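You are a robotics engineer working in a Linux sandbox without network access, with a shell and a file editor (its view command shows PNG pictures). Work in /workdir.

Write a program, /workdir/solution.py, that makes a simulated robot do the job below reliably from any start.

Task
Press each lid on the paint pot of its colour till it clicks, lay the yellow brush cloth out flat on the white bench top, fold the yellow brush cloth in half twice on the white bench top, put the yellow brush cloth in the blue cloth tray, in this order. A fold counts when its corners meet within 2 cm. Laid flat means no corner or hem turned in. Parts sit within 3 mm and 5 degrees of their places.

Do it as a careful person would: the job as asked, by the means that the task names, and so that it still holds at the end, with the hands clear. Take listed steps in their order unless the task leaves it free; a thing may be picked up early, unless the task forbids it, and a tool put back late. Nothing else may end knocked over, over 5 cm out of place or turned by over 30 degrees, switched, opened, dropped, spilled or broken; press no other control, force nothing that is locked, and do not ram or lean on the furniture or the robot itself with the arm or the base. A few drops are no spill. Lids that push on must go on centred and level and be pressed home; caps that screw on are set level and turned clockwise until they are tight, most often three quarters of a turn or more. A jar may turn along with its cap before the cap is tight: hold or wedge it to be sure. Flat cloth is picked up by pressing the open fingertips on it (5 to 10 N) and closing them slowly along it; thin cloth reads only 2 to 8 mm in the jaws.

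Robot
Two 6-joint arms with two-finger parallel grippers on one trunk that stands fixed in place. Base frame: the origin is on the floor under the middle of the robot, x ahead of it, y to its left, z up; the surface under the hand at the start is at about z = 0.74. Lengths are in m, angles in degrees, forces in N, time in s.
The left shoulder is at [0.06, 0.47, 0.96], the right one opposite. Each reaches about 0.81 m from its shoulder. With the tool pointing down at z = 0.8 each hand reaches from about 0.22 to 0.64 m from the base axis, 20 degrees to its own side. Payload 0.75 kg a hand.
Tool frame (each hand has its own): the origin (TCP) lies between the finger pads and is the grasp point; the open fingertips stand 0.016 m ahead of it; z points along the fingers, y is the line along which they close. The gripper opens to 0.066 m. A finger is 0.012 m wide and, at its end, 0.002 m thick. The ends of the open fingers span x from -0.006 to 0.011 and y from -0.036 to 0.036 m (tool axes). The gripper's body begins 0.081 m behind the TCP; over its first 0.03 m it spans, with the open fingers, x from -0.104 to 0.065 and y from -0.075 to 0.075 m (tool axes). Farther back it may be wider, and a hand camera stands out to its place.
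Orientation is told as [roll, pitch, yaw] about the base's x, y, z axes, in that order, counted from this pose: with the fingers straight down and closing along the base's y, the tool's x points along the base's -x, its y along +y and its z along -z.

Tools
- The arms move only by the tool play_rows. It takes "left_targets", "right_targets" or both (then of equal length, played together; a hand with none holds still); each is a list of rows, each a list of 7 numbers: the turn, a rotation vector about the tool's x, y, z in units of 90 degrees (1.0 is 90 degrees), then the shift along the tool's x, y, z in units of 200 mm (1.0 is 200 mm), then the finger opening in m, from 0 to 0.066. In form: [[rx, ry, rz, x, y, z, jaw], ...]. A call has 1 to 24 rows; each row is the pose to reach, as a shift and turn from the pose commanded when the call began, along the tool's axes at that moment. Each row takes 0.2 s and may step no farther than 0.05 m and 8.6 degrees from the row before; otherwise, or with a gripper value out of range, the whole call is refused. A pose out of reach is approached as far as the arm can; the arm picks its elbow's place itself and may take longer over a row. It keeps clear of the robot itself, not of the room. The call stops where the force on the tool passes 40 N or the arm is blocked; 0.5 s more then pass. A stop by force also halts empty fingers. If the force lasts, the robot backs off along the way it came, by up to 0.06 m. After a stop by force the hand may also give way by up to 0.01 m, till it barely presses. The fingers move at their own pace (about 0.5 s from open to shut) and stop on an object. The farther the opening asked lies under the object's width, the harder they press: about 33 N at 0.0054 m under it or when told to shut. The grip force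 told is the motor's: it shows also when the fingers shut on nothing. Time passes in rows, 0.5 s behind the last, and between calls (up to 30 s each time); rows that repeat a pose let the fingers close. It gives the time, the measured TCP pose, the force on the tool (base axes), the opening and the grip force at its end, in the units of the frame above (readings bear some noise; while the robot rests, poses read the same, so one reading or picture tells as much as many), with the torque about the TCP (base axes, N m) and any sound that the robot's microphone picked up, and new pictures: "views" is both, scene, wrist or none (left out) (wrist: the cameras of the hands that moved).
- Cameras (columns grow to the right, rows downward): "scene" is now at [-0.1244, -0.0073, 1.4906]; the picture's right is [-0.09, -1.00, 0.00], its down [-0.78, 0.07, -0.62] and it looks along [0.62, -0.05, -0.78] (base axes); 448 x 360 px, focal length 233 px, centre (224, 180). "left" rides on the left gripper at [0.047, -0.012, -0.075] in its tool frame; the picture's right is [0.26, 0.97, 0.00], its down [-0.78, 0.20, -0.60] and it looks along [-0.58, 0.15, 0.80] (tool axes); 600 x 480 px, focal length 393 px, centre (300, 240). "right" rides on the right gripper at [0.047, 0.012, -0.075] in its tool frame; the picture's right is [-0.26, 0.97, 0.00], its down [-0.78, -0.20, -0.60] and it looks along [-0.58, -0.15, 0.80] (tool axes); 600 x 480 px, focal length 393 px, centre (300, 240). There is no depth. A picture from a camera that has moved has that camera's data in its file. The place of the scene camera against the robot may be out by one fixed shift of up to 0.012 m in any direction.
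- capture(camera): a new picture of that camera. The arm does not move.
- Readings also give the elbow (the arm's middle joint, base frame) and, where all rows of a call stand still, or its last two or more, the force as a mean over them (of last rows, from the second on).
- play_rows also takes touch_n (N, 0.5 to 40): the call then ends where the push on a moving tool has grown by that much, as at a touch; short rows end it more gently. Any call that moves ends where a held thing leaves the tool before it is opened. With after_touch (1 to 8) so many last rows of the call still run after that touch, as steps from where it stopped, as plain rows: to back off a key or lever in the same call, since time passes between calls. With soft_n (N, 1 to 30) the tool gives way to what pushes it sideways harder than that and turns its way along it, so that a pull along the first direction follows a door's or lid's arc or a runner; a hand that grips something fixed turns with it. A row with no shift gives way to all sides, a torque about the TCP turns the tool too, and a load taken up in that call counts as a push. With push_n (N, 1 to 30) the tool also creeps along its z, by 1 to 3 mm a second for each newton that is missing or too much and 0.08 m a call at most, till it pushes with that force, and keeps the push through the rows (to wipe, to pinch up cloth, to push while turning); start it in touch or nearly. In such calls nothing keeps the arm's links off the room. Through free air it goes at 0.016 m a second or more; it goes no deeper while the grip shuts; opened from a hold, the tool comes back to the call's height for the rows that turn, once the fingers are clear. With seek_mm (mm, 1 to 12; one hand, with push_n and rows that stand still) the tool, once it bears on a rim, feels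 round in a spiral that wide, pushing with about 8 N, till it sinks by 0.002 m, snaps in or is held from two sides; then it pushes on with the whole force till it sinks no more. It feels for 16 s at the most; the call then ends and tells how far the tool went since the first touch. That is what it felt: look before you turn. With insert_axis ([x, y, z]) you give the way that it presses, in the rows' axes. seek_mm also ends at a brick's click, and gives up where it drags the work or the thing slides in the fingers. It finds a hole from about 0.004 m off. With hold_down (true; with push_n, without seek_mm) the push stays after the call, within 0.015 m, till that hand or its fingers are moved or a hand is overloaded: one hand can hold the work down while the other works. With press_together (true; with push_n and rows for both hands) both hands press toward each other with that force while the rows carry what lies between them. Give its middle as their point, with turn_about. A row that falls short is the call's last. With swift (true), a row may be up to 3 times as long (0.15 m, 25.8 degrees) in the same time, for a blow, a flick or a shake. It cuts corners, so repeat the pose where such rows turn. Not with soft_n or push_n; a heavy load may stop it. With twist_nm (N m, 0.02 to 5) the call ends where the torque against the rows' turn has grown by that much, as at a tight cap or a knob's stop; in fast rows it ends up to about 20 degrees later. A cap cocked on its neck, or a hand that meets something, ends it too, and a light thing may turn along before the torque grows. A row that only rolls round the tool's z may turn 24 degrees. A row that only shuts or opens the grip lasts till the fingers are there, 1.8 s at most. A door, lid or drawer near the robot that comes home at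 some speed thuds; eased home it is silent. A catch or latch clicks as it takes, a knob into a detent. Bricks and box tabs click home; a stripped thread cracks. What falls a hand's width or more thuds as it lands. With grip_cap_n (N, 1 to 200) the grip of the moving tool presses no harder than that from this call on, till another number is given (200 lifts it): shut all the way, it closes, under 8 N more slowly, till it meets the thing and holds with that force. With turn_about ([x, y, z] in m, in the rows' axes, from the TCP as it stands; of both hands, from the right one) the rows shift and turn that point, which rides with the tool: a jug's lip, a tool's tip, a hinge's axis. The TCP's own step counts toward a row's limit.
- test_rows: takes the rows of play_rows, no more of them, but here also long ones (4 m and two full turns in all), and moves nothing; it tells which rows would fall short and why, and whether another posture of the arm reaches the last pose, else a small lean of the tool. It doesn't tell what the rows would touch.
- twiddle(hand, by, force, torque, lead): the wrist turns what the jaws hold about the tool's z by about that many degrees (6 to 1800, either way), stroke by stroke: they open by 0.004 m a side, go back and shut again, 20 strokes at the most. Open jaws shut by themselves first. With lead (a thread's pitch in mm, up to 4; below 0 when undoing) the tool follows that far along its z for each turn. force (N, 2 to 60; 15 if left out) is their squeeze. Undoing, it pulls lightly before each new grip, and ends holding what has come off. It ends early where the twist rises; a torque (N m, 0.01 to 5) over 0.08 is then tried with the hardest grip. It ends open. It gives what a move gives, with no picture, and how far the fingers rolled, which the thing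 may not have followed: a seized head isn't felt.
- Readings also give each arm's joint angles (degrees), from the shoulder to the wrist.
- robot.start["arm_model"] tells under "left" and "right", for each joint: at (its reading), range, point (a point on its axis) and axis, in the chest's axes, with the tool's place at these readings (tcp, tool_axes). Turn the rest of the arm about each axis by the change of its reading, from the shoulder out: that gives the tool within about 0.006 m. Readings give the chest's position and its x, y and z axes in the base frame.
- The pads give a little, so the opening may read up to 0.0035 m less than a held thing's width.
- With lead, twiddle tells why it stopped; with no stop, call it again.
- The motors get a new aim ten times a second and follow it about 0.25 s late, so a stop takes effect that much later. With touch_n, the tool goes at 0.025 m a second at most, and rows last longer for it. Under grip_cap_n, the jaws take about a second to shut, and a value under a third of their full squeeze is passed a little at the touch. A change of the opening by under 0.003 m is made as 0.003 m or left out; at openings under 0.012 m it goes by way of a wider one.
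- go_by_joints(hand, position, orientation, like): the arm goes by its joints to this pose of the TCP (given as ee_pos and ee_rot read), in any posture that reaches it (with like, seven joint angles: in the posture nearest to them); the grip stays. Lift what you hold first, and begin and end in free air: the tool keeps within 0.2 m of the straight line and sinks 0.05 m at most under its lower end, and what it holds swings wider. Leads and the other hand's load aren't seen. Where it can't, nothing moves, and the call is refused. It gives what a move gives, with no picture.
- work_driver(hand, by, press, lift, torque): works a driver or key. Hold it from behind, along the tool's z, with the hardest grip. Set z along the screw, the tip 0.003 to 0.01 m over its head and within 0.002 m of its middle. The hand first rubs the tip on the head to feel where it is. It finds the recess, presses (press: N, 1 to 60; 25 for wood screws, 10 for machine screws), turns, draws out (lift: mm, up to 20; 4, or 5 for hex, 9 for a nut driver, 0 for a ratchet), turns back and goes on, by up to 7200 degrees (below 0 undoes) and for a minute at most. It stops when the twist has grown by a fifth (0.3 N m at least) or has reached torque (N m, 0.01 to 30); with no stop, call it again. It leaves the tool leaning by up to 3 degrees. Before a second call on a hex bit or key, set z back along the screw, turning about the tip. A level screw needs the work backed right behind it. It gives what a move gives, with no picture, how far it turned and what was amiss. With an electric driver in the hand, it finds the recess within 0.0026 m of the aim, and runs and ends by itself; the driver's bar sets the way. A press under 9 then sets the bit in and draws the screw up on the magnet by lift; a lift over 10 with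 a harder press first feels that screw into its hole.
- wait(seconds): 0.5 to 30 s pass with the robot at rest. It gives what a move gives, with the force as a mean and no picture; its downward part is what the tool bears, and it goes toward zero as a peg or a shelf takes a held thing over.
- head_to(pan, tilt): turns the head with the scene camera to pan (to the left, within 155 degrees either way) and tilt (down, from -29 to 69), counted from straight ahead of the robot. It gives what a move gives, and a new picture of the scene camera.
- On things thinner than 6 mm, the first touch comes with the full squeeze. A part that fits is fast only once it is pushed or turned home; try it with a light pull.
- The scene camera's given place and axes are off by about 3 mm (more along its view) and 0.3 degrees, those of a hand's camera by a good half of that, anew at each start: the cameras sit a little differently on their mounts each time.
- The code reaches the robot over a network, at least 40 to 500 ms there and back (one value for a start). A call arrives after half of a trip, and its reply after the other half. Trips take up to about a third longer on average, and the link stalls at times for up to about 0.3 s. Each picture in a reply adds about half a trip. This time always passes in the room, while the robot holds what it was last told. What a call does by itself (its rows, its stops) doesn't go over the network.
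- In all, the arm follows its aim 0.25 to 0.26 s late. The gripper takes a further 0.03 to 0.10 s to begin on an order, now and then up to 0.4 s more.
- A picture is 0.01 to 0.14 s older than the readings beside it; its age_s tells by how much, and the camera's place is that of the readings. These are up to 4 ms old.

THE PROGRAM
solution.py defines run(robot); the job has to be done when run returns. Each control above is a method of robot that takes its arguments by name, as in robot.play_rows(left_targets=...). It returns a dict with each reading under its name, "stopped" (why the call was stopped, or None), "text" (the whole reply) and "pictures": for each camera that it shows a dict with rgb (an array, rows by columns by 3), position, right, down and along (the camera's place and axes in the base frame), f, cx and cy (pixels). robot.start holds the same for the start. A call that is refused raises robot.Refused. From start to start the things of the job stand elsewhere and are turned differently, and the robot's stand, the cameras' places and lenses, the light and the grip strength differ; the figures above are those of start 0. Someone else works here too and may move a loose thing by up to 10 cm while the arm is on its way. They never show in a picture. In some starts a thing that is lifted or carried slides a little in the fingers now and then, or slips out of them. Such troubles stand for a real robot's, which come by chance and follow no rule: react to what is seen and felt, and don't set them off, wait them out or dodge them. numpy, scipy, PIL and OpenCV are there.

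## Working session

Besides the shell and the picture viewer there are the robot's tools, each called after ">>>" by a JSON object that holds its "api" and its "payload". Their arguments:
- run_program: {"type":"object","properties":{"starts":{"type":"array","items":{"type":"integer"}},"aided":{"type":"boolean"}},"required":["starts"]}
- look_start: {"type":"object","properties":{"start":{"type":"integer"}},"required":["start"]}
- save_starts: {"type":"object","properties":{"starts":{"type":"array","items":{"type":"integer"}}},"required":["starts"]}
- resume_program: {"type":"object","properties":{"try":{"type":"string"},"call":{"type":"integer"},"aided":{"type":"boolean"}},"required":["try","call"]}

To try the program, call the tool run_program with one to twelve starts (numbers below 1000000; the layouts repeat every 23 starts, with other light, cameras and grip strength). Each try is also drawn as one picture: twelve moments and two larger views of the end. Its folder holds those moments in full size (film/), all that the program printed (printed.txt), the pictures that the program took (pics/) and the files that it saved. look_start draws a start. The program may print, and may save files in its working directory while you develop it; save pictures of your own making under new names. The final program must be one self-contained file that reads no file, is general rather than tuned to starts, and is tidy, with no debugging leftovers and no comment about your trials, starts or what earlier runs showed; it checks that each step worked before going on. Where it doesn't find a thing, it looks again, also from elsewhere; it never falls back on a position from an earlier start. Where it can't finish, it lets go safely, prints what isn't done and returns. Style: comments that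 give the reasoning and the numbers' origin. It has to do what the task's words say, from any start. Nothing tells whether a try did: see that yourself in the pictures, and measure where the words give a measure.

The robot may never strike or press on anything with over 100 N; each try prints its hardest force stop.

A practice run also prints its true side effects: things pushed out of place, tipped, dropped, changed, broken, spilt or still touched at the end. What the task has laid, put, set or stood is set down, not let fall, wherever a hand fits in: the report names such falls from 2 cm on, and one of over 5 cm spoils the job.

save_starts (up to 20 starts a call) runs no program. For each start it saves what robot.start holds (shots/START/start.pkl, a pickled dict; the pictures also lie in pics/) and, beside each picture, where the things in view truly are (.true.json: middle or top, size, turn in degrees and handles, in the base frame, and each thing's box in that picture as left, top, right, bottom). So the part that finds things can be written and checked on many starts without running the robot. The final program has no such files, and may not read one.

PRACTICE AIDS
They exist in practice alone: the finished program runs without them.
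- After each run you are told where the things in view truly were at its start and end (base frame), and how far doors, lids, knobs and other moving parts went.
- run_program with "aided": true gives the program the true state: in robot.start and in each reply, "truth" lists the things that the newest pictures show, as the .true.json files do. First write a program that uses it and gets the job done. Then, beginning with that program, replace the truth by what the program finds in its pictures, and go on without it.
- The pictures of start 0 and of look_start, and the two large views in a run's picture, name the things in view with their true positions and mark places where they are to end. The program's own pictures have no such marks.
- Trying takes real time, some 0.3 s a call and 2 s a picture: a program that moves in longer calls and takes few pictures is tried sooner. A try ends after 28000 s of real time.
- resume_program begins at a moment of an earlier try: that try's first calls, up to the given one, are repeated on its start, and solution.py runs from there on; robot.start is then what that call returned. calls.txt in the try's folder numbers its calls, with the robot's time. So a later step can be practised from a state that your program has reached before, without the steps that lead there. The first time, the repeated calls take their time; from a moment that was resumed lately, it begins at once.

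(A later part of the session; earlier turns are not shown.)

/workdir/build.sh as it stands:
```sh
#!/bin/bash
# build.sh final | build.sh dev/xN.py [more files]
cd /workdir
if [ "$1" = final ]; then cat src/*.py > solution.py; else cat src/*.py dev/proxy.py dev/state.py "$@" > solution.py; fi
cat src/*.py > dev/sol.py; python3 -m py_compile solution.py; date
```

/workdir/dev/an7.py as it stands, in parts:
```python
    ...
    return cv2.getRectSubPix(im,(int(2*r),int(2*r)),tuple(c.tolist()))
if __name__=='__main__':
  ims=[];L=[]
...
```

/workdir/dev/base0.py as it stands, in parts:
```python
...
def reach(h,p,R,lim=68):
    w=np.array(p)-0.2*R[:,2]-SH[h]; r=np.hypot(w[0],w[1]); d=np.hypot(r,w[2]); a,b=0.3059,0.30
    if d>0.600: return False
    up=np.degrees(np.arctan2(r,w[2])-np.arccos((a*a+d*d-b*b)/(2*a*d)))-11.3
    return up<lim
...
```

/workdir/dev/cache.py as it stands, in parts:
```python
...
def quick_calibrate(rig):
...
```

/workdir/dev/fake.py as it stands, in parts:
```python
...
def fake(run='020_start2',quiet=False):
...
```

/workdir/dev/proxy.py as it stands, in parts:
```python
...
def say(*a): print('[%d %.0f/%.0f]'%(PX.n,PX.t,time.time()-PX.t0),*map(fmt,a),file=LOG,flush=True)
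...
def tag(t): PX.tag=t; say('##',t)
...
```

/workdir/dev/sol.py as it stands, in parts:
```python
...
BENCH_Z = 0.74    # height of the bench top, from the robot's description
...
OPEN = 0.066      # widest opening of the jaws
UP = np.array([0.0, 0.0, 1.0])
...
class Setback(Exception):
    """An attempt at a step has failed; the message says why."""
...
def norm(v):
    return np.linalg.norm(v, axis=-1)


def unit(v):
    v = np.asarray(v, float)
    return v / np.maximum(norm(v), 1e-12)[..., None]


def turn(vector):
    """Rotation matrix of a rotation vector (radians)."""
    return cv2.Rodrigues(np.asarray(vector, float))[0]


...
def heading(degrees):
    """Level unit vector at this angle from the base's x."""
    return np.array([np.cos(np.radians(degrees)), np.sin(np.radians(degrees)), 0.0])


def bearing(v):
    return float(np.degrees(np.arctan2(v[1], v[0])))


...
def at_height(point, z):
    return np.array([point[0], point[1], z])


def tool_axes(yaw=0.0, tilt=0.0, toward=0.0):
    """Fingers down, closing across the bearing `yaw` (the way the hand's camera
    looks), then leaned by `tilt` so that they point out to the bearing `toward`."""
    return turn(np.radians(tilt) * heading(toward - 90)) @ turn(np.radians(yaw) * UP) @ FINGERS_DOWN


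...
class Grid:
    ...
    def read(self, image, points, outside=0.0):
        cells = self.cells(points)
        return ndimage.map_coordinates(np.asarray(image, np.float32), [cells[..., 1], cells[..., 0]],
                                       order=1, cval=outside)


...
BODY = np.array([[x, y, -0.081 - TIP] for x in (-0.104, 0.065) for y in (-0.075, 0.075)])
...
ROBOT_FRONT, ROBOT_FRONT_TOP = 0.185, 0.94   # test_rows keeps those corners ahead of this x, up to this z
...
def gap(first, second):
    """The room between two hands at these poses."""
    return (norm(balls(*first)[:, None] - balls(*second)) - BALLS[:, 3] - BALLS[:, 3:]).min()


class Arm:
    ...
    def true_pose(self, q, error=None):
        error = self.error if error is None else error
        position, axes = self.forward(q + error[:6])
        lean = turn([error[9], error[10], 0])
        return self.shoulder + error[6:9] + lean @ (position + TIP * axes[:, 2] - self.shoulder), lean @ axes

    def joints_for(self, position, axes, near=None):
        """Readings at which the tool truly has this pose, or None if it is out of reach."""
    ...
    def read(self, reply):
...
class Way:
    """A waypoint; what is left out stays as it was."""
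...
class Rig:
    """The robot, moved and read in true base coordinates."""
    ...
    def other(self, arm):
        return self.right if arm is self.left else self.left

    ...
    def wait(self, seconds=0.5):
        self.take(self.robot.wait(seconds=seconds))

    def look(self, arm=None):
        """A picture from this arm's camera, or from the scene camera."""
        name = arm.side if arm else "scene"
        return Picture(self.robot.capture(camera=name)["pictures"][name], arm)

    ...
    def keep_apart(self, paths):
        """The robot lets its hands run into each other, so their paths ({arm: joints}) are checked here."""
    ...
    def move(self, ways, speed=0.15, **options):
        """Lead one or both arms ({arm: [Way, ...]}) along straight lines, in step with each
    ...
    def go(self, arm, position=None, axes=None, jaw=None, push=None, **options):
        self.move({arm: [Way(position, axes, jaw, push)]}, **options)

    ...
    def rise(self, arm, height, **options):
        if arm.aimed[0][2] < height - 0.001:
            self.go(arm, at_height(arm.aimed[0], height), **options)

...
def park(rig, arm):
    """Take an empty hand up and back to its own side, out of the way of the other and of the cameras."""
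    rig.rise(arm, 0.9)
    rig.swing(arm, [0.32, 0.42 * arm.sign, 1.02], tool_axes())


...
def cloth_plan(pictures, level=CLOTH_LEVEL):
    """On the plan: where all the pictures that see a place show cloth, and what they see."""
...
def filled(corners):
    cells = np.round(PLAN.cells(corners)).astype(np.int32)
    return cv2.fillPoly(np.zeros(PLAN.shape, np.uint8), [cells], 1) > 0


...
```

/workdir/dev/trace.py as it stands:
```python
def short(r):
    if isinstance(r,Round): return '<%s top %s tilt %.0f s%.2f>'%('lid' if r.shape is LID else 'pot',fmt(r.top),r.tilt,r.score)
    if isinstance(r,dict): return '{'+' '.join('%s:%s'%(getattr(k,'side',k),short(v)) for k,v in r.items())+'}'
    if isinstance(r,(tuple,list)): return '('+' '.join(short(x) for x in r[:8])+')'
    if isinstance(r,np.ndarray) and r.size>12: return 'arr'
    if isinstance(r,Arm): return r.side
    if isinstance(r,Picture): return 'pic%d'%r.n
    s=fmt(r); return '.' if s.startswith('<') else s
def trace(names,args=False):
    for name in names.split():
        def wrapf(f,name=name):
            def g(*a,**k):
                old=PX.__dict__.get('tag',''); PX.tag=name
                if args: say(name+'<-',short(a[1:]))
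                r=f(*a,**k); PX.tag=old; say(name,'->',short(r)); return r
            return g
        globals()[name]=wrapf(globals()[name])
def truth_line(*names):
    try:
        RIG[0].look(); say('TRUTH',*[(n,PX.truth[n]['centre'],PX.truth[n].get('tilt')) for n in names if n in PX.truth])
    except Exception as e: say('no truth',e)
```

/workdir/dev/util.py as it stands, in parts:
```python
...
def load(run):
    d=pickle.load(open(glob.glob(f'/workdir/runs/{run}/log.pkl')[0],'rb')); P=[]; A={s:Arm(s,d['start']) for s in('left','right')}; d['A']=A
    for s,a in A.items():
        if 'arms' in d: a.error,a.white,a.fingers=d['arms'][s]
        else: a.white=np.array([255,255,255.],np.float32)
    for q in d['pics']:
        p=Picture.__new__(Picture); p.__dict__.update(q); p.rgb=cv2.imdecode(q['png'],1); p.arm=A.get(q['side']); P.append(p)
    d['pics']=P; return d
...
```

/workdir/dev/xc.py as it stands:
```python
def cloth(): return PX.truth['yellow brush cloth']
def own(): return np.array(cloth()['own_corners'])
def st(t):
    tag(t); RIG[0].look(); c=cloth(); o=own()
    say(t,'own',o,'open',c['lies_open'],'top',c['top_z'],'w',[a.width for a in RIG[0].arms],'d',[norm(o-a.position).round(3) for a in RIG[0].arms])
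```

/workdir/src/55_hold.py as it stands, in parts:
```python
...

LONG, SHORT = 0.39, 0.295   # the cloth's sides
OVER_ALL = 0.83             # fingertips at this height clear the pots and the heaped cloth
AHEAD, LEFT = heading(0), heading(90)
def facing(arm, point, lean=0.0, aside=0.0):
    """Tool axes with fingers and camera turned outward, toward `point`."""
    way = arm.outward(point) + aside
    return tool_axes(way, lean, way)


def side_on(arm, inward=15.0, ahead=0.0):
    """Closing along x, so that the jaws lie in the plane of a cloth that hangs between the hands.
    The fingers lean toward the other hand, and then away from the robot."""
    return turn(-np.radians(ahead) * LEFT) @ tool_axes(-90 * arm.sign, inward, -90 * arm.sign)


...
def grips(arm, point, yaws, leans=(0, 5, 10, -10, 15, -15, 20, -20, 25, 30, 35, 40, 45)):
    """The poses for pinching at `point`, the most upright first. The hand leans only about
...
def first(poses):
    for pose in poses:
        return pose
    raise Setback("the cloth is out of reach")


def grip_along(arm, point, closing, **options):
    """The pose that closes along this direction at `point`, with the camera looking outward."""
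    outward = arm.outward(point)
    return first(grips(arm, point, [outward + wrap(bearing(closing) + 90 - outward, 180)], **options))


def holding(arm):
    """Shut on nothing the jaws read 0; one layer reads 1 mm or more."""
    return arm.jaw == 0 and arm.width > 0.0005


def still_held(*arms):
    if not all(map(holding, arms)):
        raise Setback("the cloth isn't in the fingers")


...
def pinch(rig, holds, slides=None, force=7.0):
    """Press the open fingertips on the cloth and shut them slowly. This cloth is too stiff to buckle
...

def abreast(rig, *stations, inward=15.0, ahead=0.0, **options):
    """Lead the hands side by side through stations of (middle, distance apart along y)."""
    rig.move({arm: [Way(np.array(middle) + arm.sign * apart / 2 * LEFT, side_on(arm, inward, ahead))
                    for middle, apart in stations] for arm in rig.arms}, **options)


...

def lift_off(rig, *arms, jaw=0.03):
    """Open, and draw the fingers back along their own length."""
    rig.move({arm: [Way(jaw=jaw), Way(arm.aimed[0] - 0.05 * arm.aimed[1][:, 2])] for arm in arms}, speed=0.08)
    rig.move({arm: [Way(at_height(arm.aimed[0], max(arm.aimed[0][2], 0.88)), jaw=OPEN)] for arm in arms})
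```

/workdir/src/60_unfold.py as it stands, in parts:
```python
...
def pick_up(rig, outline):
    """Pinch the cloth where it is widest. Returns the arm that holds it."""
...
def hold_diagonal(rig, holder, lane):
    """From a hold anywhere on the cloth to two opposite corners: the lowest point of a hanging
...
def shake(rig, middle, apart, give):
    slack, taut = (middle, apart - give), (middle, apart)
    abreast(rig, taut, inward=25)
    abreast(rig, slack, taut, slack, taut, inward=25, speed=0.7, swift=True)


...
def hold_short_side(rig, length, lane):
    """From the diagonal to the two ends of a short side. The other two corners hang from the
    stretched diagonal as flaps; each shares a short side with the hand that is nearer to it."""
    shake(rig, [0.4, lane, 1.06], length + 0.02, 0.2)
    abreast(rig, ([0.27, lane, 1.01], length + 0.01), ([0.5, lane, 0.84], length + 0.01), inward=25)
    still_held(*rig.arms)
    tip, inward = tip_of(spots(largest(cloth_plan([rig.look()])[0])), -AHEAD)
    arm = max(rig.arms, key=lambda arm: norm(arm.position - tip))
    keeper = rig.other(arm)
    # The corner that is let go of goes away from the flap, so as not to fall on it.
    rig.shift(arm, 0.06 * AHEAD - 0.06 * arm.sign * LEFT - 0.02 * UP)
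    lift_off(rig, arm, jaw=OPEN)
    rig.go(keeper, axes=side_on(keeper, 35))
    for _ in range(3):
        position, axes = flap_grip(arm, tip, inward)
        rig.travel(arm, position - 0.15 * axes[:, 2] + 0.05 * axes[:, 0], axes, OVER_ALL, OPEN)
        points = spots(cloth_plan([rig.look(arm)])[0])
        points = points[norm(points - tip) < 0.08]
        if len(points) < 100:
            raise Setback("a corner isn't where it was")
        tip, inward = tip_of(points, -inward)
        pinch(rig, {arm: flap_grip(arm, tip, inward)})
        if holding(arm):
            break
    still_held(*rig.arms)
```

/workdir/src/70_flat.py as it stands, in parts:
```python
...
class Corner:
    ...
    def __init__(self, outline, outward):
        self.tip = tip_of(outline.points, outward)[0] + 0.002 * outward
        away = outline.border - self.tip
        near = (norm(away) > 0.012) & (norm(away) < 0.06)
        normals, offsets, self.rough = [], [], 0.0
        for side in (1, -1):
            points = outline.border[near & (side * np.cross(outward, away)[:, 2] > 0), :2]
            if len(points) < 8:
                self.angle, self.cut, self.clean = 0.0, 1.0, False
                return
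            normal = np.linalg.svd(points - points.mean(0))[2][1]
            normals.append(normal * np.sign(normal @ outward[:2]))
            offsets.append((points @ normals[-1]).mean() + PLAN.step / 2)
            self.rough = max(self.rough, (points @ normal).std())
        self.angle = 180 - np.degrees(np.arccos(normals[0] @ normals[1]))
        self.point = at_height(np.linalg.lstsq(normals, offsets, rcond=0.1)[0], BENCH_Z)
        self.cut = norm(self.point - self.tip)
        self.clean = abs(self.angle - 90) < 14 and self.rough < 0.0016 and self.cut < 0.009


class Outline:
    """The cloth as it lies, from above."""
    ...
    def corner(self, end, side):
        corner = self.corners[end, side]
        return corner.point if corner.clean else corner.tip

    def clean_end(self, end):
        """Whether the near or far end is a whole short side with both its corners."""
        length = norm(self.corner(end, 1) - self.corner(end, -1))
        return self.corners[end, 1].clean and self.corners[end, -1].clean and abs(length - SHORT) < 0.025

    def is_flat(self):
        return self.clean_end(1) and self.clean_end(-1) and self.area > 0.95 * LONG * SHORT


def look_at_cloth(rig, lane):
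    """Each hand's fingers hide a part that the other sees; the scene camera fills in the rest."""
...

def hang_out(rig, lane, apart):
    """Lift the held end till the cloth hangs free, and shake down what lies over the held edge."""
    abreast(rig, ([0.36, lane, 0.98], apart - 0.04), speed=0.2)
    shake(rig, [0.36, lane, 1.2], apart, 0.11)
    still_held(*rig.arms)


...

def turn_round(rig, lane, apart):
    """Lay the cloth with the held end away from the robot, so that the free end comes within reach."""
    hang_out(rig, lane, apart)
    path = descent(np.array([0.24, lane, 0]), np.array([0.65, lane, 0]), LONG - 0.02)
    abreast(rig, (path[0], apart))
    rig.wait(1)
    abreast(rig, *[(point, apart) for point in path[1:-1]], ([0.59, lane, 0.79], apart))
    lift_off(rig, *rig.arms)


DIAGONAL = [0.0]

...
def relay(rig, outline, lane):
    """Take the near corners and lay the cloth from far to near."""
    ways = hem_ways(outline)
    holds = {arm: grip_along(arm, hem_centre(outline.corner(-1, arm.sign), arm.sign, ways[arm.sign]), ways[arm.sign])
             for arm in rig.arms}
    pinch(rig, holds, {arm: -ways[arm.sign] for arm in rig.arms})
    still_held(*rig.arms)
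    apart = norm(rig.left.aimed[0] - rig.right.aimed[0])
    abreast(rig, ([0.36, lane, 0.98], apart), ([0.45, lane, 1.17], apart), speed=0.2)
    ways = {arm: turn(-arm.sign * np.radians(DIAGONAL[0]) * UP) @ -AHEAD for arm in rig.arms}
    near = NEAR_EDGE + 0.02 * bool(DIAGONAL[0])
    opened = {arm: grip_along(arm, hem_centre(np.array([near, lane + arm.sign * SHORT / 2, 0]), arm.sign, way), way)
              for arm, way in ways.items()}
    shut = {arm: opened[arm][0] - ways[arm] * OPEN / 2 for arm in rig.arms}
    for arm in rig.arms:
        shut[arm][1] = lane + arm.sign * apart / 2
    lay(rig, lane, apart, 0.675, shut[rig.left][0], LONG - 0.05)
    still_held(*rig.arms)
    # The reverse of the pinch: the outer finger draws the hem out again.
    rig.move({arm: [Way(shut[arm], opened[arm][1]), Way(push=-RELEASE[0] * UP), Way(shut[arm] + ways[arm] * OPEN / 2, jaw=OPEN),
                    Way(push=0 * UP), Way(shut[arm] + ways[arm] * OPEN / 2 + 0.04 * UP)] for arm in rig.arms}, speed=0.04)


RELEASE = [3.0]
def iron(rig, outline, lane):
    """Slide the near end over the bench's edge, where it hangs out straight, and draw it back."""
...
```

```bash
cd /workdir; python3 - <<'E'
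s=open('src/55_hold.py').read()
a=s.index('def abreast'); b=s.index('def lift_off')
s=s[:a]+'''def abreast(rig, apart, inward=15.0):
    """A stance: for each hand its place from the middle between them, and its axes."""
    return {arm: (arm.sign * apart / 2 * LEFT, side_on(arm, inward)) for arm in rig.arms}


def turned(stance, rotation):
    return {arm: (rotation @ offset, rotation @ axes) for arm, (offset, axes) in stance.items()}


def lead(rig, *stations, **options):
    """Lead the hands through stations of (middle, stance)."""
    rig.move({arm: [Way(np.array(middle) + stance[arm][0], stance[arm][1]) for middle, stance in stations]
              for arm in stations[0][1]}, **options)


def lay(rig, stance, start, end, length, level=BENCH_Z):
    """Lower a cloth that hangs by `length`, so that it lands at `start` and trails behind the hands.
    Their path bulges (a superellipse of power 1.4), which draws the part that has landed taut."""
    start, end = at_height(start, level), at_height(end, level)
    path = [(start + (end - start) * max(1 - share ** 1.4, 0) ** (1 / 1.4) + share * length * UP, stance)
            for share in (1 + 0.03 / length, 1, 0.95, 0.85, 0.7, 0.5, 0.3, 0.16)]
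    lead(rig, path[0])
    rig.wait(1)
    still_held(*stance)
    lead(rig, *path[1:], speed=0.12)


'''+s[b:]
s=s.replace('''def side_on(arm, inward=15.0, ahead=0.0):
    """Closing along x, so that the jaws lie in the plane of a cloth that hangs between the hands.
    The fingers lean toward the other hand, and then away from the robot."""
    return turn(-np.radians(ahead) * LEFT) @ tool_axes(-90 * arm.sign, inward, -90 * arm.sign)''','''def side_on(arm, inward):
    """Closing along x, so that the jaws lie in the plane of a cloth that hangs between the hands,
    with the fingers leaning toward the other hand."""
    return tool_axes(-90 * arm.sign, inward, -90 * arm.sign)''')
open('src/55_hold.py','w').write(s)
s=open('src/60_unfold.py').read()
s=s.replace('''    slack, taut = (middle, apart - give), (middle, apart)
    abreast(rig, taut, inward=25)
    abreast(rig, slack, taut, slack, taut, inward=25, speed=0.7, swift=True)''','''    slack, taut = (middle, abreast(rig, apart - give, 25)), (middle, abreast(rig, apart, 25))
    lead(rig, taut)
    lead(rig, slack, taut, slack, taut, speed=0.7, swift=True)''')
s=s.replace('''    abreast(rig, ([0.27, lane, 1.01], length + 0.01), ([0.5, lane, 0.84], length + 0.01), inward=25)''','''    taut = abreast(rig, length + 0.01)
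    lead(rig, ([0.28, lane, 1.01], taut), ([0.5, lane, 0.84], taut))''')
open('src/60_unfold.py','w').write(s)
s=open('src/70_flat.py').read()
a=s.index('def hang_out'); b=s.index('DIAGONAL = ')
s=s[:a]+'''def turn_round(rig, lane, apart):
    """Lift the held end, shake down what lies over it, and lay the cloth with that end away from
    the robot, so that the free one comes within reach."""
    lead(rig, ([0.36, lane, 0.98], abreast(rig, apart - 0.04, 20)), speed=0.2)
    shake(rig, [0.36, lane, 1.2], apart, 0.11)
    lay(rig, abreast(rig, apart), [0.24, lane], [0.64, lane], LONG - 0.02)
    lift_off(rig, *rig.arms)


'''+s[b:]
s=s.replace('''    abreast(rig, ([0.36, lane, 0.98], apart), ([0.45, lane, 1.17], apart), speed=0.2)
''','''    stance = abreast(rig, apart, 10)
    lead(rig, ([0.36, lane, 0.98], stance), ([0.45, lane, 1.17], stance), speed=0.2)
''').replace('''    lay(rig, lane, apart, 0.675, shut[rig.left][0], LONG - 0.05)
''','''    lay(rig, stance, [0.675, lane], [shut[rig.left][0], lane], LONG - 0.05)
''')
open('src/70_flat.py','w').write(s)
E
cat > src/80_fold.py <<'E'


# ---------------------------------------------------------------- folding
# A pinched corner stays rumpled, and an edge that trails comes out straight. So the hands pinch the
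# cloth on the line of the fold, lift it till the halves hang side by side, and lay them down.

FOLD_EDGE = 0.3   # the hands, leaning away from the robot, can let go of a fold at this x


def lift_fold(rig, holds, half):
    """Pinch, and lift straight up. Returns the middle between the hands and their stance."""
    pinch(rig, holds)
    still_held(*holds)
    middle = np.mean([position for position, _ in holds.values()], axis=0)
    stance = {arm: (at_height(position - middle, 0), axes) for arm, (position, axes) in holds.items()}
    middle[2] = BENCH_Z + half + 0.02
    lead(rig, (middle, stance), speed=0.1)
    return middle, stance


def lay_fold(rig, stance, end, trailing, half, level=BENCH_Z, run=0.04):
    """Lay the halves so that the fold is at `end` and they point along `trailing` from there.
    The fingers tip over that way before they open, so that the fold lies down too."""
    lay(rig, stance, end + (half + run) * trailing, end, half - 0.02, level)
    lead(rig, (at_height(end, level + 0.012), turned(stance, turn(np.radians(18) * np.cross(trailing, UP)))), speed=0.06)
    still_held(*stance)
    lift_off(rig, *stance)


def fold_across(rig, outline, lane):
    """The first fold, which halves the long sides."""
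    middles = {arm: (outline.corner(-1, arm.sign) + outline.corner(1, arm.sign)) / 2 for arm in rig.arms}
    line = unit(middles[rig.left] - middles[rig.right])
    holds = {arm: grip_along(arm, middles[arm] - arm.sign * 0.018 * line, np.cross(line, UP)) for arm in rig.arms}
    _, stance = lift_fold(rig, holds, LONG / 2)
    lay_fold(rig, abreast(rig, 2 * norm(stance[rig.left][0]), 5), np.array([FOLD_EDGE, lane, 0]), AHEAD, LONG / 2)


def fold_along(rig, outline, lane):
    """The second fold. The left hand takes the near end of its line and the right hand the far one,
    leaning apart; in the air they turn until they are nearly side by side again."""
    ends = {rig.left: -1, rig.right: 1}
    middles = {arm: (outline.corner(end, 1) + outline.corner(end, -1)) / 2 for arm, end in ends.items()}
    line = unit(middles[rig.right] - middles[rig.left])
    holds = {arm: first(grips(arm, middles[arm] - end * 0.025 * line, [bearing(line)],
                              (20, 25, 30, 15) if end < 0 else (-10, -5, 0, 5))) for arm, end in ends.items()}
    for arm, (position, axes) in holds.items():
        rig.go(arm, at_height(position, 0.88), axes)
    middle, stance = lift_fold(rig, holds, SHORT / 2)
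    stances = [turned(stance, turn(np.radians(angle) * UP)) for angle in np.linspace(0, -75 - bearing(line), 6)[1:]]
    lead(rig, *[(middle, stance) for stance in stances], speed=0.1)
    lay_fold(rig, stances[-1], np.array([FOLD_EDGE + 0.03, lane, 0]), heading(15), SHORT / 2)


def put_in_tray(rig, outline, centre, lengthwise):
    """Take the packet by its last fold and lay it along the tray."""
    arm = rig.right
    edge = (outline.corner(-1, 1) + outline.corner(-1, -1)) / 2
    park(rig, rig.left)
    position, axes = grip_along(arm, edge + (OPEN / 2 - 0.012) * outline.ahead, outline.ahead)
    middle, stance = lift_fold(rig, {arm: (position, axes)}, SHORT / 2 + 0.03)
    stance = {arm: (np.zeros(3), tool_axes(bearing(lengthwise) + 90))}
    lay_fold(rig, stance, centre - 0.075 * lengthwise, lengthwise, SHORT / 2, BENCH_Z + 0.004, 0.03)
E
cat > dev/xd.py <<'E'
def dists():
    o=own(); return np.array([norm(o[i]-o[j]) for i,j in((0,1),(1,2),(2,3),(3,0),(0,2),(1,3))])
def outl(rig,y,t):
    tag(t); o=look_at_cloth(rig,y); PX.tag=''
    say('OUT',t,'open',cloth()['lies_open'],'area %.3f'%(o.area/LONG/SHORT),'size',(o.size*1000).round(),'yaw %.0f'%o.yaw,'clean',''.join(str(int(c.clean)) for c in o.corners.values()),'d',(dists()*1000).round(),'top',cloth()['top_z']); return o
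def peek(rig,t):
    tag(t)
    for a in rig.arms: rig.look(a)
    rig.look(); PX.tag=''
def drop(rig,y):
    try:
        h=[a for a in rig.arms if holding(a)]
        if len(h)==2:
            s=abreast(rig,.2,20); lead(rig,([.45,y,1.0],s),([.5,y,.83],s))
        elif h: rig.go(rig.other(h[0]),jaw=OPEN); park(rig,rig.other(h[0])); rig.rise(h[0],1.0); rig.go(h[0],[.42,y,1.15],facing(h[0],[.42,y,1.0])); rig.go(h[0],[.48,y,.83])
    except Setback as e: say('setback1',e)
    for a in rig.arms:
        try: rig.go(a,jaw=OPEN); park(rig,a)
        except Setback as e: say('setback2',e)
def truth_lane():
    def rect(t):
        c=np.array(t.get('centre',t.get('top'))); return np.array([c+i*heading(t['yaw'])*t['size'][0]/2+j*heading(t['yaw']+90)*t['size'][1]/2 for i in(1,-1) for j in(1,-1)])
    l=min(rect(PX.truth[n])[:,1].min() for n in('paint pot board','paint pot strip')); r=rect(PX.truth['cloth tray'])[:,1].max()
    return max((l+r)/2,l-.18)
E
cat > dev/x16.py <<'E'
_lift=lift_fold
def lift_fold(rig,holds,half):
    r=_lift(rig,holds,half); peek(rig,'hung'); say('HUNG w',[a.width*1000 for a in holds],'z',own()[:,2]); return r
def main(robot):
    rig=Rig(robot); quick_calibrate(rig); rig.look(); y=truth_lane(); say('lane',y); tray=dict(PX.truth['cloth tray'])
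    k=int(abs(rig.robot.start['left_joint angles'][0])*10)%4; o=None; did='start'
    while PX.t<640:
        try:
            o=outl(rig,y,did); near,far=o.clean_end(-1),o.clean_end(1)
            if o.is_flat() or did=='iron' and cloth()['lies_open']>.93:
                fold_across(rig,o,y); o=outl(rig,y,'fold1')
                fold_along(rig,o,y); o=outl(rig,y,'fold2'); did='fold2'
                if PX.t>480:
                    put_in_tray(rig,o,at_height(tray['top'],0),heading(tray['yaw']+90)); peek(rig,'tray'); say('OUT tray',(dists()*1000).round()); break
                raise Setback('again')
            elif far and o.area>.6*LONG*SHORT and did!='iron': did='iron'; iron(rig,o,y)
            elif near:
                DIAGONAL[0],RELEASE[0]=[(0,3),(45,3),(0,0),(45,0)][k%4]; did='relay%d'%(k%4); k+=1; relay(rig,o,y)
            else:
                did='unfold'; arm=pick_up(rig,o); L=hold_diagonal(rig,arm,y); hold_short_side(rig,L,y); turn_round(rig,y,SHORT-.04)
        except Setback as e:
            say('setback',did,e); did='drop'; drop(rig,y)
    if did!='fold2': outl(rig,y,did)
E
sed -i 's/^trace(.*/trace("take_tail hold_diagonal hold_short_side")/' dev/xc.py
./build.sh dev/cache.py dev/trace.py dev/xc.py dev/xd.py dev/x16.py; cd dev; cat > t2.py <<'E'
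from fake import *
import sol,sys
rig=fake('023_start2'); y=float(sys.argv[1]) if len(sys.argv)>1 else -.08
rig.settle=lambda *a:0
def swing_to(arm,q,h): rig.keep_apart({arm:np.linspace(arm.aim,q,20)}); arm.aim=arm.q=q
rig.swing_to=swing_to
worst=[99,9]
def play(rows,**k):
    for a,r in rows.items():
        a.command,a.jaw,a.aim,a.push=r[-1]; a.q=a.aim; a.width=.002
        worst[0]=min(worst[0],min(np.degrees(x[2][4]) for x in r))
        for x in r:
            p,ax=a.true_pose(x[2]); b=p+BODY@ax.T
            if not np.all((b[:,0]>ROBOT_FRONT)|(b[:,2]>ROBOT_FRONT_TOP)): print('BODY',a.side,p.round(3)); break
    worst[1]=min(worst[1],gap(rig.left.aimed,rig.right.aimed))
rig.play=play
def rect(x0,x1,w,yaw=0):
    c=np.array([(x0+x1)/2,y,0]); return Outline(filled(np.array([c+i*heading(yaw)*(x1-x0)/2+j*heading(yaw+90)*w/2 for i,j in((1,1),(1,-1),(-1,-1),(-1,1))])))
def home():
    for a in rig.arms: a.aim=a.q=a.joints_for(np.array([.38,y+a.sign*.3,1.04]),side_on(a,-10)); a.jaw=OPEN
def T(name,f):
    home(); worst[:]=99,9
    try: f(); print(name,'ok pitch %.0f gap %.3f'%tuple(worst))
    except Setback as e:
        import traceback; print(name,'FAIL',e,[ (x.name,x.lineno) for x in traceback.extract_tb(e.__traceback__)][2:])
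sol.look_at_cloth=lambda r,l:(home(),rect(.21,.47,.295))[1]
def shut():
    for a in rig.arms: a.jaw=0;a.width=.002
if __name__=='__main__':
  T('turn',lambda:(shut(),turn_round(rig,y,.255)))
  for d in(0,45):
    DIAGONAL[0]=d
    for x in(.25,.3): T('relay%d'%d,lambda:relay(rig,rect(x,.6,.295,8),y))
  T('iron',lambda:iron(rig,rect(.25,.63,.295),y))
  T('f1',lambda:fold_across(rig,rect(.245,.635,.295),y))
  T('f2',lambda:fold_along(rig,rect(.28,.475,.295),y))
  for c,a in(((.457,-.447),-26),((.418,-.507),12),((.447,-.302),5),((.452,-.467),26)):
    T('tray',lambda:put_in_tray(rig,rect(.31,.46,.195,15),np.array([*c,0]),heading(a)))
E
for y in -.08 -.12 0; do echo y $y; python3 t2.py $y; done
```

```text
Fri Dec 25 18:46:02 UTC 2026
y -.08
turn ok pitch 54 gap 0.082
relay0 ok pitch 34 gap 0.028
relay0 ok pitch 34 gap 0.028
relay45 ok pitch 30 gap 0.004
relay45 ok pitch 31 gap 0.009
iron ok pitch 33 gap 0.061
BODY left [0.288 0.052 0.788]
BODY right [ 0.288 -0.212  0.788]
BODY left [0.285 0.053 0.826]
BODY right [ 0.285 -0.213  0.826]
f1 ok pitch 19 gap 0.021
BODY left [ 0.295 -0.005  0.797]
BODY left [ 0.295 -0.005  0.824]
f2 ok pitch 16 gap 0.028
tray ok pitch 20 gap 0.318
tray FAIL a pose is out of reach [('put_in_tray', 1646), ('lay_fold', 1608), ('lead', 1260), ('move', 471)]
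tray ok pitch 16 gap 0.318
tray ok pitch 18 gap 0.318
y -.12
turn ok pitch 40 gap 0.082
relay0 ok pitch 30 gap 0.028
relay0 ok pitch 30 gap 0.028
relay45 ok pitch 16 gap 0.004
relay45 ok pitch 16 gap 0.009
iron FAIL the cloth is out of reach [('iron', 1571), ('drag', 1242), ('first', 1198)]
BODY left [0.288 0.008 0.788]
BODY right [ 0.288 -0.248  0.788]
BODY left [0.285 0.009 0.826]
BODY right [ 0.285 -0.249  0.826]
f1 ok pitch 15 gap 0.026
f2 FAIL the cloth is out of reach [('fold_along', 1628), ('first', 1198)]
tray ok pitch 20 gap 0.358
tray FAIL a pose is out of reach [('put_in_tray', 1646), ('lay_fold', 1608), ('lead', 1260), ('move', 471)]
tray ok pitch 16 gap 0.358
tray ok pitch 18 gap 0.358
y 0
turn ok pitch 67 gap 0.082
relay0 ok pitch 42 gap 0.028
relay0 ok pitch 42 gap 0.028
relay45 FAIL the hands would touch each other [('relay', 1546), ('lead', 1260), ('move', 477), ('keep_apart', 433)]
relay45 ok pitch 45 gap 0.009
iron ok pitch 27 gap 0.059
BODY left [0.288 0.132 0.788]
BODY right [ 0.288 -0.132  0.788]
BODY left [0.285 0.133 0.826]
BODY right [ 0.285 -0.133  0.826]
f1 ok pitch 28 gap 0.021
f2 FAIL the cloth is out of reach [('fold_along', 1628), ('first', 1198)]
tray ok pitch 20 gap 0.239
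tray FAIL a pose is out of reach [('put_in_tray', 1646), ('lay_fold', 1608), ('lead', 1260), ('move', 471)]
tray ok pitch 16 gap 0.239
tray ok pitch 18 gap 0.239
```

```bash
cd /workdir; python3 - <<'E'
s=open('src/80_fold.py').read()
s=s.replace("FOLD_EDGE = 0.3 ","FOLD_EDGE = 0.305 ").replace("np.radians(18)","np.radians(15)").replace("[FOLD_EDGE + 0.03, lane, 0]","[FOLD_EDGE + 0.06, lane, 0]")
s=s.replace('''    stance = {arm: (np.zeros(3), tool_axes(bearing(lengthwise) + 90))}
    lay_fold(rig, stance, centre - 0.075 * lengthwise, lengthwise, SHORT / 2, BENCH_Z + 0.004, 0.03)''','''    stance = {arm: (np.zeros(3), tool_axes(bearing(lengthwise) + 90))}
    trailing = lengthwise if norm((centre - arm.shoulder)[:2]) > 0.39 else -lengthwise
    lay_fold(rig, stance, centre - 0.075 * trailing, trailing, SHORT / 2, BENCH_Z + 0.004, 0.03)''')
open('src/80_fold.py','w').write(s)
s=open('src/70_flat.py').read()
s=s.replace("stance = abreast(rig, apart, 10)","stance = abreast(rig, apart, 18)")
open('src/70_flat.py','w').write(s)
s=open('dev/xd.py').read()
s=s.replace("return max((l+r)/2,l-.18)","return float(np.clip(max((l+r)/2,l-.175),-.085,-.04))")
open('dev/xd.py','w').write(s)
E
./build.sh dev/cache.py dev/trace.py dev/xc.py dev/xd.py dev/x16.py; cd dev; sed -i 's/rect(.28,.475/rect(.285,.48/' t2.py; for y in -.085 -.04; do echo y $y; python3 t2.py $y; done
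```

```text
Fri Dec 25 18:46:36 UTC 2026
y -.085
turn ok pitch 52 gap 0.082
relay0 ok pitch 34 gap 0.028
relay0 ok pitch 34 gap 0.028
relay45 ok pitch 31 gap 0.047
relay45 ok pitch 31 gap 0.051
iron ok pitch 33 gap 0.061
f1 ok pitch 19 gap 0.019
f2 ok pitch 22 gap 0.029
tray ok pitch 21 gap 0.322
tray ok pitch 48 gap 0.322
tray ok pitch 19 gap 0.322
tray ok pitch 20 gap 0.322
y -.04
turn ok pitch 63 gap 0.082
relay0 ok pitch 35 gap 0.028
relay0 ok pitch 35 gap 0.028
relay45 ok pitch 35 gap 0.047
relay45 ok pitch 35 gap 0.051
iron ok pitch 25 gap 0.059
f1 ok pitch 24 gap 0.021
f2 ok pitch 26 gap 0.026
tray ok pitch 21 gap 0.279
tray ok pitch 48 gap 0.279
tray ok pitch 19 gap 0.279
tray ok pitch 20 gap 0.279
```

```bash
cd /workdir/dev; python3 - <<'E'
from util import *
import os
for r in sorted(glob.glob('../runs/02[123]_*')):
    r=os.path.basename(r); d=load(r)
    P=[p for p in d['pics'] if p.tag.startswith(('laid','last'))]
    for i in range(0,len(P)-2,3):
        a,b,s=P[i:i+3]
        if s.side!='scene' or s.truth['yellow brush cloth']['lies_open']<.5: continue
        m,seen=cloth_plan([a,b]); o=Outline(m|(cloth_plan([s])[0]&~seen))
        print(r,a.tag,s.truth['yellow brush cloth']['lies_open'],'%.2f'%(o.area/LONG/SHORT),' '.join('%d(%.0f %.1f %.0f)'%(c.clean,c.angle,c.rough*1000,c.cut*1000) for c in o.corners.values()),[round(float(norm(o.corner(e,1)-o.corner(e,-1))),3) for e in(-1,1)])
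E
```

```text
021_start2 laid0 0.84 0.64 1(101 0.9 0) 1(101 1.0 3) 0(85 7.5 24) 0(120 4.1 13) [0.293, 0.298]
021_start2 laid1 0.82 0.87 0(93 2.2 4) 1(97 1.1 2) 0(91 3.0 5) 0(148 9.7 24) [0.289, 0.281]
021_start2 laid2 0.82 0.87 1(91 1.0 5) 1(99 0.8 3) 0(90 2.9 6) 0(145 9.6 23) [0.288, 0.283]
021_start2 laid3 0.82 0.87 1(97 1.5 3) 1(100 1.1 1) 0(89 2.9 8) 0(155 9.3 23) [0.283, 0.28]
021_start2 laid4 0.82 0.87 0(104 2.4 4) 1(102 1.0 3) 0(93 2.7 6) 0(150 9.4 22) [0.285, 0.281]
021_start2 laid5 0.82 0.86 0(107 2.4 6) 0(106 1.2 3) 0(92 3.0 6) 0(158 9.2 20) [0.276, 0.275]
021_start2 last 0.83 0.87 0(106 2.0 6) 0(104 1.2 3) 0(87 2.5 9) 0(154 9.4 21) [0.277, 0.279]
021_start22 laid0 0.67 0.74 0(106 12.3 32) 1(88 1.4 4) 1(94 1.4 9) 0(144 10.6 66) [0.244, 0.269]
021_start22 laid1 0.66 0.68 0(127 3.5 15) 1(87 0.9 4) 0(114 0.6 5) 0(159 2.6 7) [0.201, 0.19]
021_start22 laid2 0.66 0.68 0(173 0.7 314) 1(92 1.1 2) 0(113 0.6 5) 0(170 1.7 359) [0.255, 0.199]
021_start22 laid3 0.66 0.68 0(174 0.9 319) 1(96 1.4 4) 0(114 0.9 6) 0(153 1.9 7) [0.25, 0.187]
021_start22 laid4 0.65 0.68 0(174 0.8 307) 1(102 1.3 1) 0(112 0.7 6) 0(166 2.0 16) [0.225, 0.201]
021_start22 laid5 0.66 0.68 0(153 3.6 28) 1(98 1.3 2) 0(114 0.5 5) 0(165 1.8 18) [0.266, 0.2]
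021_start22 last 0.66 0.68 0(174 0.6 305) 0(101 2.1 3) 0(114 0.6 5) 0(157 2.4 12) [0.226, 0.198]
021_start8 laid0 0.64 0.58 0(111 0.6 4) 1(99 0.6 2) 0(95 10.8 53) 0(129 8.4 14) [0.23, 0.257]
021_start8 laid1 0.63 0.66 0(29 6.6 59) 0(145 4.5 37) 0(129 1.1 4) 1(97 0.7 5) [0.236, 0.213]
021_start8 laid2 0.63 0.65 0(34 6.2 59) 0(152 4.7 11) 0(133 1.1 3) 1(101 1.2 4) [0.223, 0.212]
022_start0 laid 0.55 0.58 0(84 1.3 12) 1(81 1.0 8) 0(117 10.3 36) 1(86 0.8 7) [0.289, 0.286]
022_start14 laid 0.74 0.77 1(94 0.8 4) 0(86 1.9 6) 1(84 0.8 4) 0(98 1.8 7) [0.283, 0.288]
023_start14 laid0 0.69 0.72 1(93 0.9 2) 1(87 1.1 4) 1(91 0.6 5) 0(132 3.0 6) [0.289, 0.269]
023_start14 laid3 0.71 0.74 1(95 0.9 7) 0(94 2.3 5) 1(91 1.4 6) 0(140 2.6 9) [0.281, 0.268]
023_start14 laid4 0.83 0.85 0(117 2.2 9) 0(124 9.1 18) 1(92 0.7 3) 0(93 0.8 9) [0.294, 0.282]
023_start14 laid5 0.62 0.65 0(125 2.9 14) 0(73 3.3 12) 0(92 2.1 14) 0(79 0.7 13) [0.234, 0.219]
023_start2 laid0 0.66 0.69 1(95 0.9 3) 1(90 0.8 2) 0(131 11.5 75) 1(102 1.3 4) [0.291, 0.305]
023_start2 laid1 0.66 0.70 0(85 1.7 6) 1(98 0.7 2) 0(162 12.0 160) 1(99 1.3 5) [0.282, 0.308]
023_start2 laid2 0.9 0.96 0(146 3.8 37) 0(153 10.4 73) 1(91 0.7 1) 0(88 1.4 12) [0.279, 0.281]
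023_start2 laid3 0.76 0.80 0(95 2.3 7) 0(118 3.0 25) 1(91 0.7 3) 0(105 2.0 12) [0.299, 0.259]
```

```bash
cd /workdir; sed -i 's/self.rough < 0.0016/self.rough < 0.002/' src/70_flat.py; sed -i 's/LONG, SHORT = 0.39, 0.295/LONG, SHORT = 0.395, 0.295/' src/55_hold.py; ./build.sh dev/cache.py dev/trace.py dev/xc.py dev/xd.py dev/x16.py
```

```text
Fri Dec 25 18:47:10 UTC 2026
```

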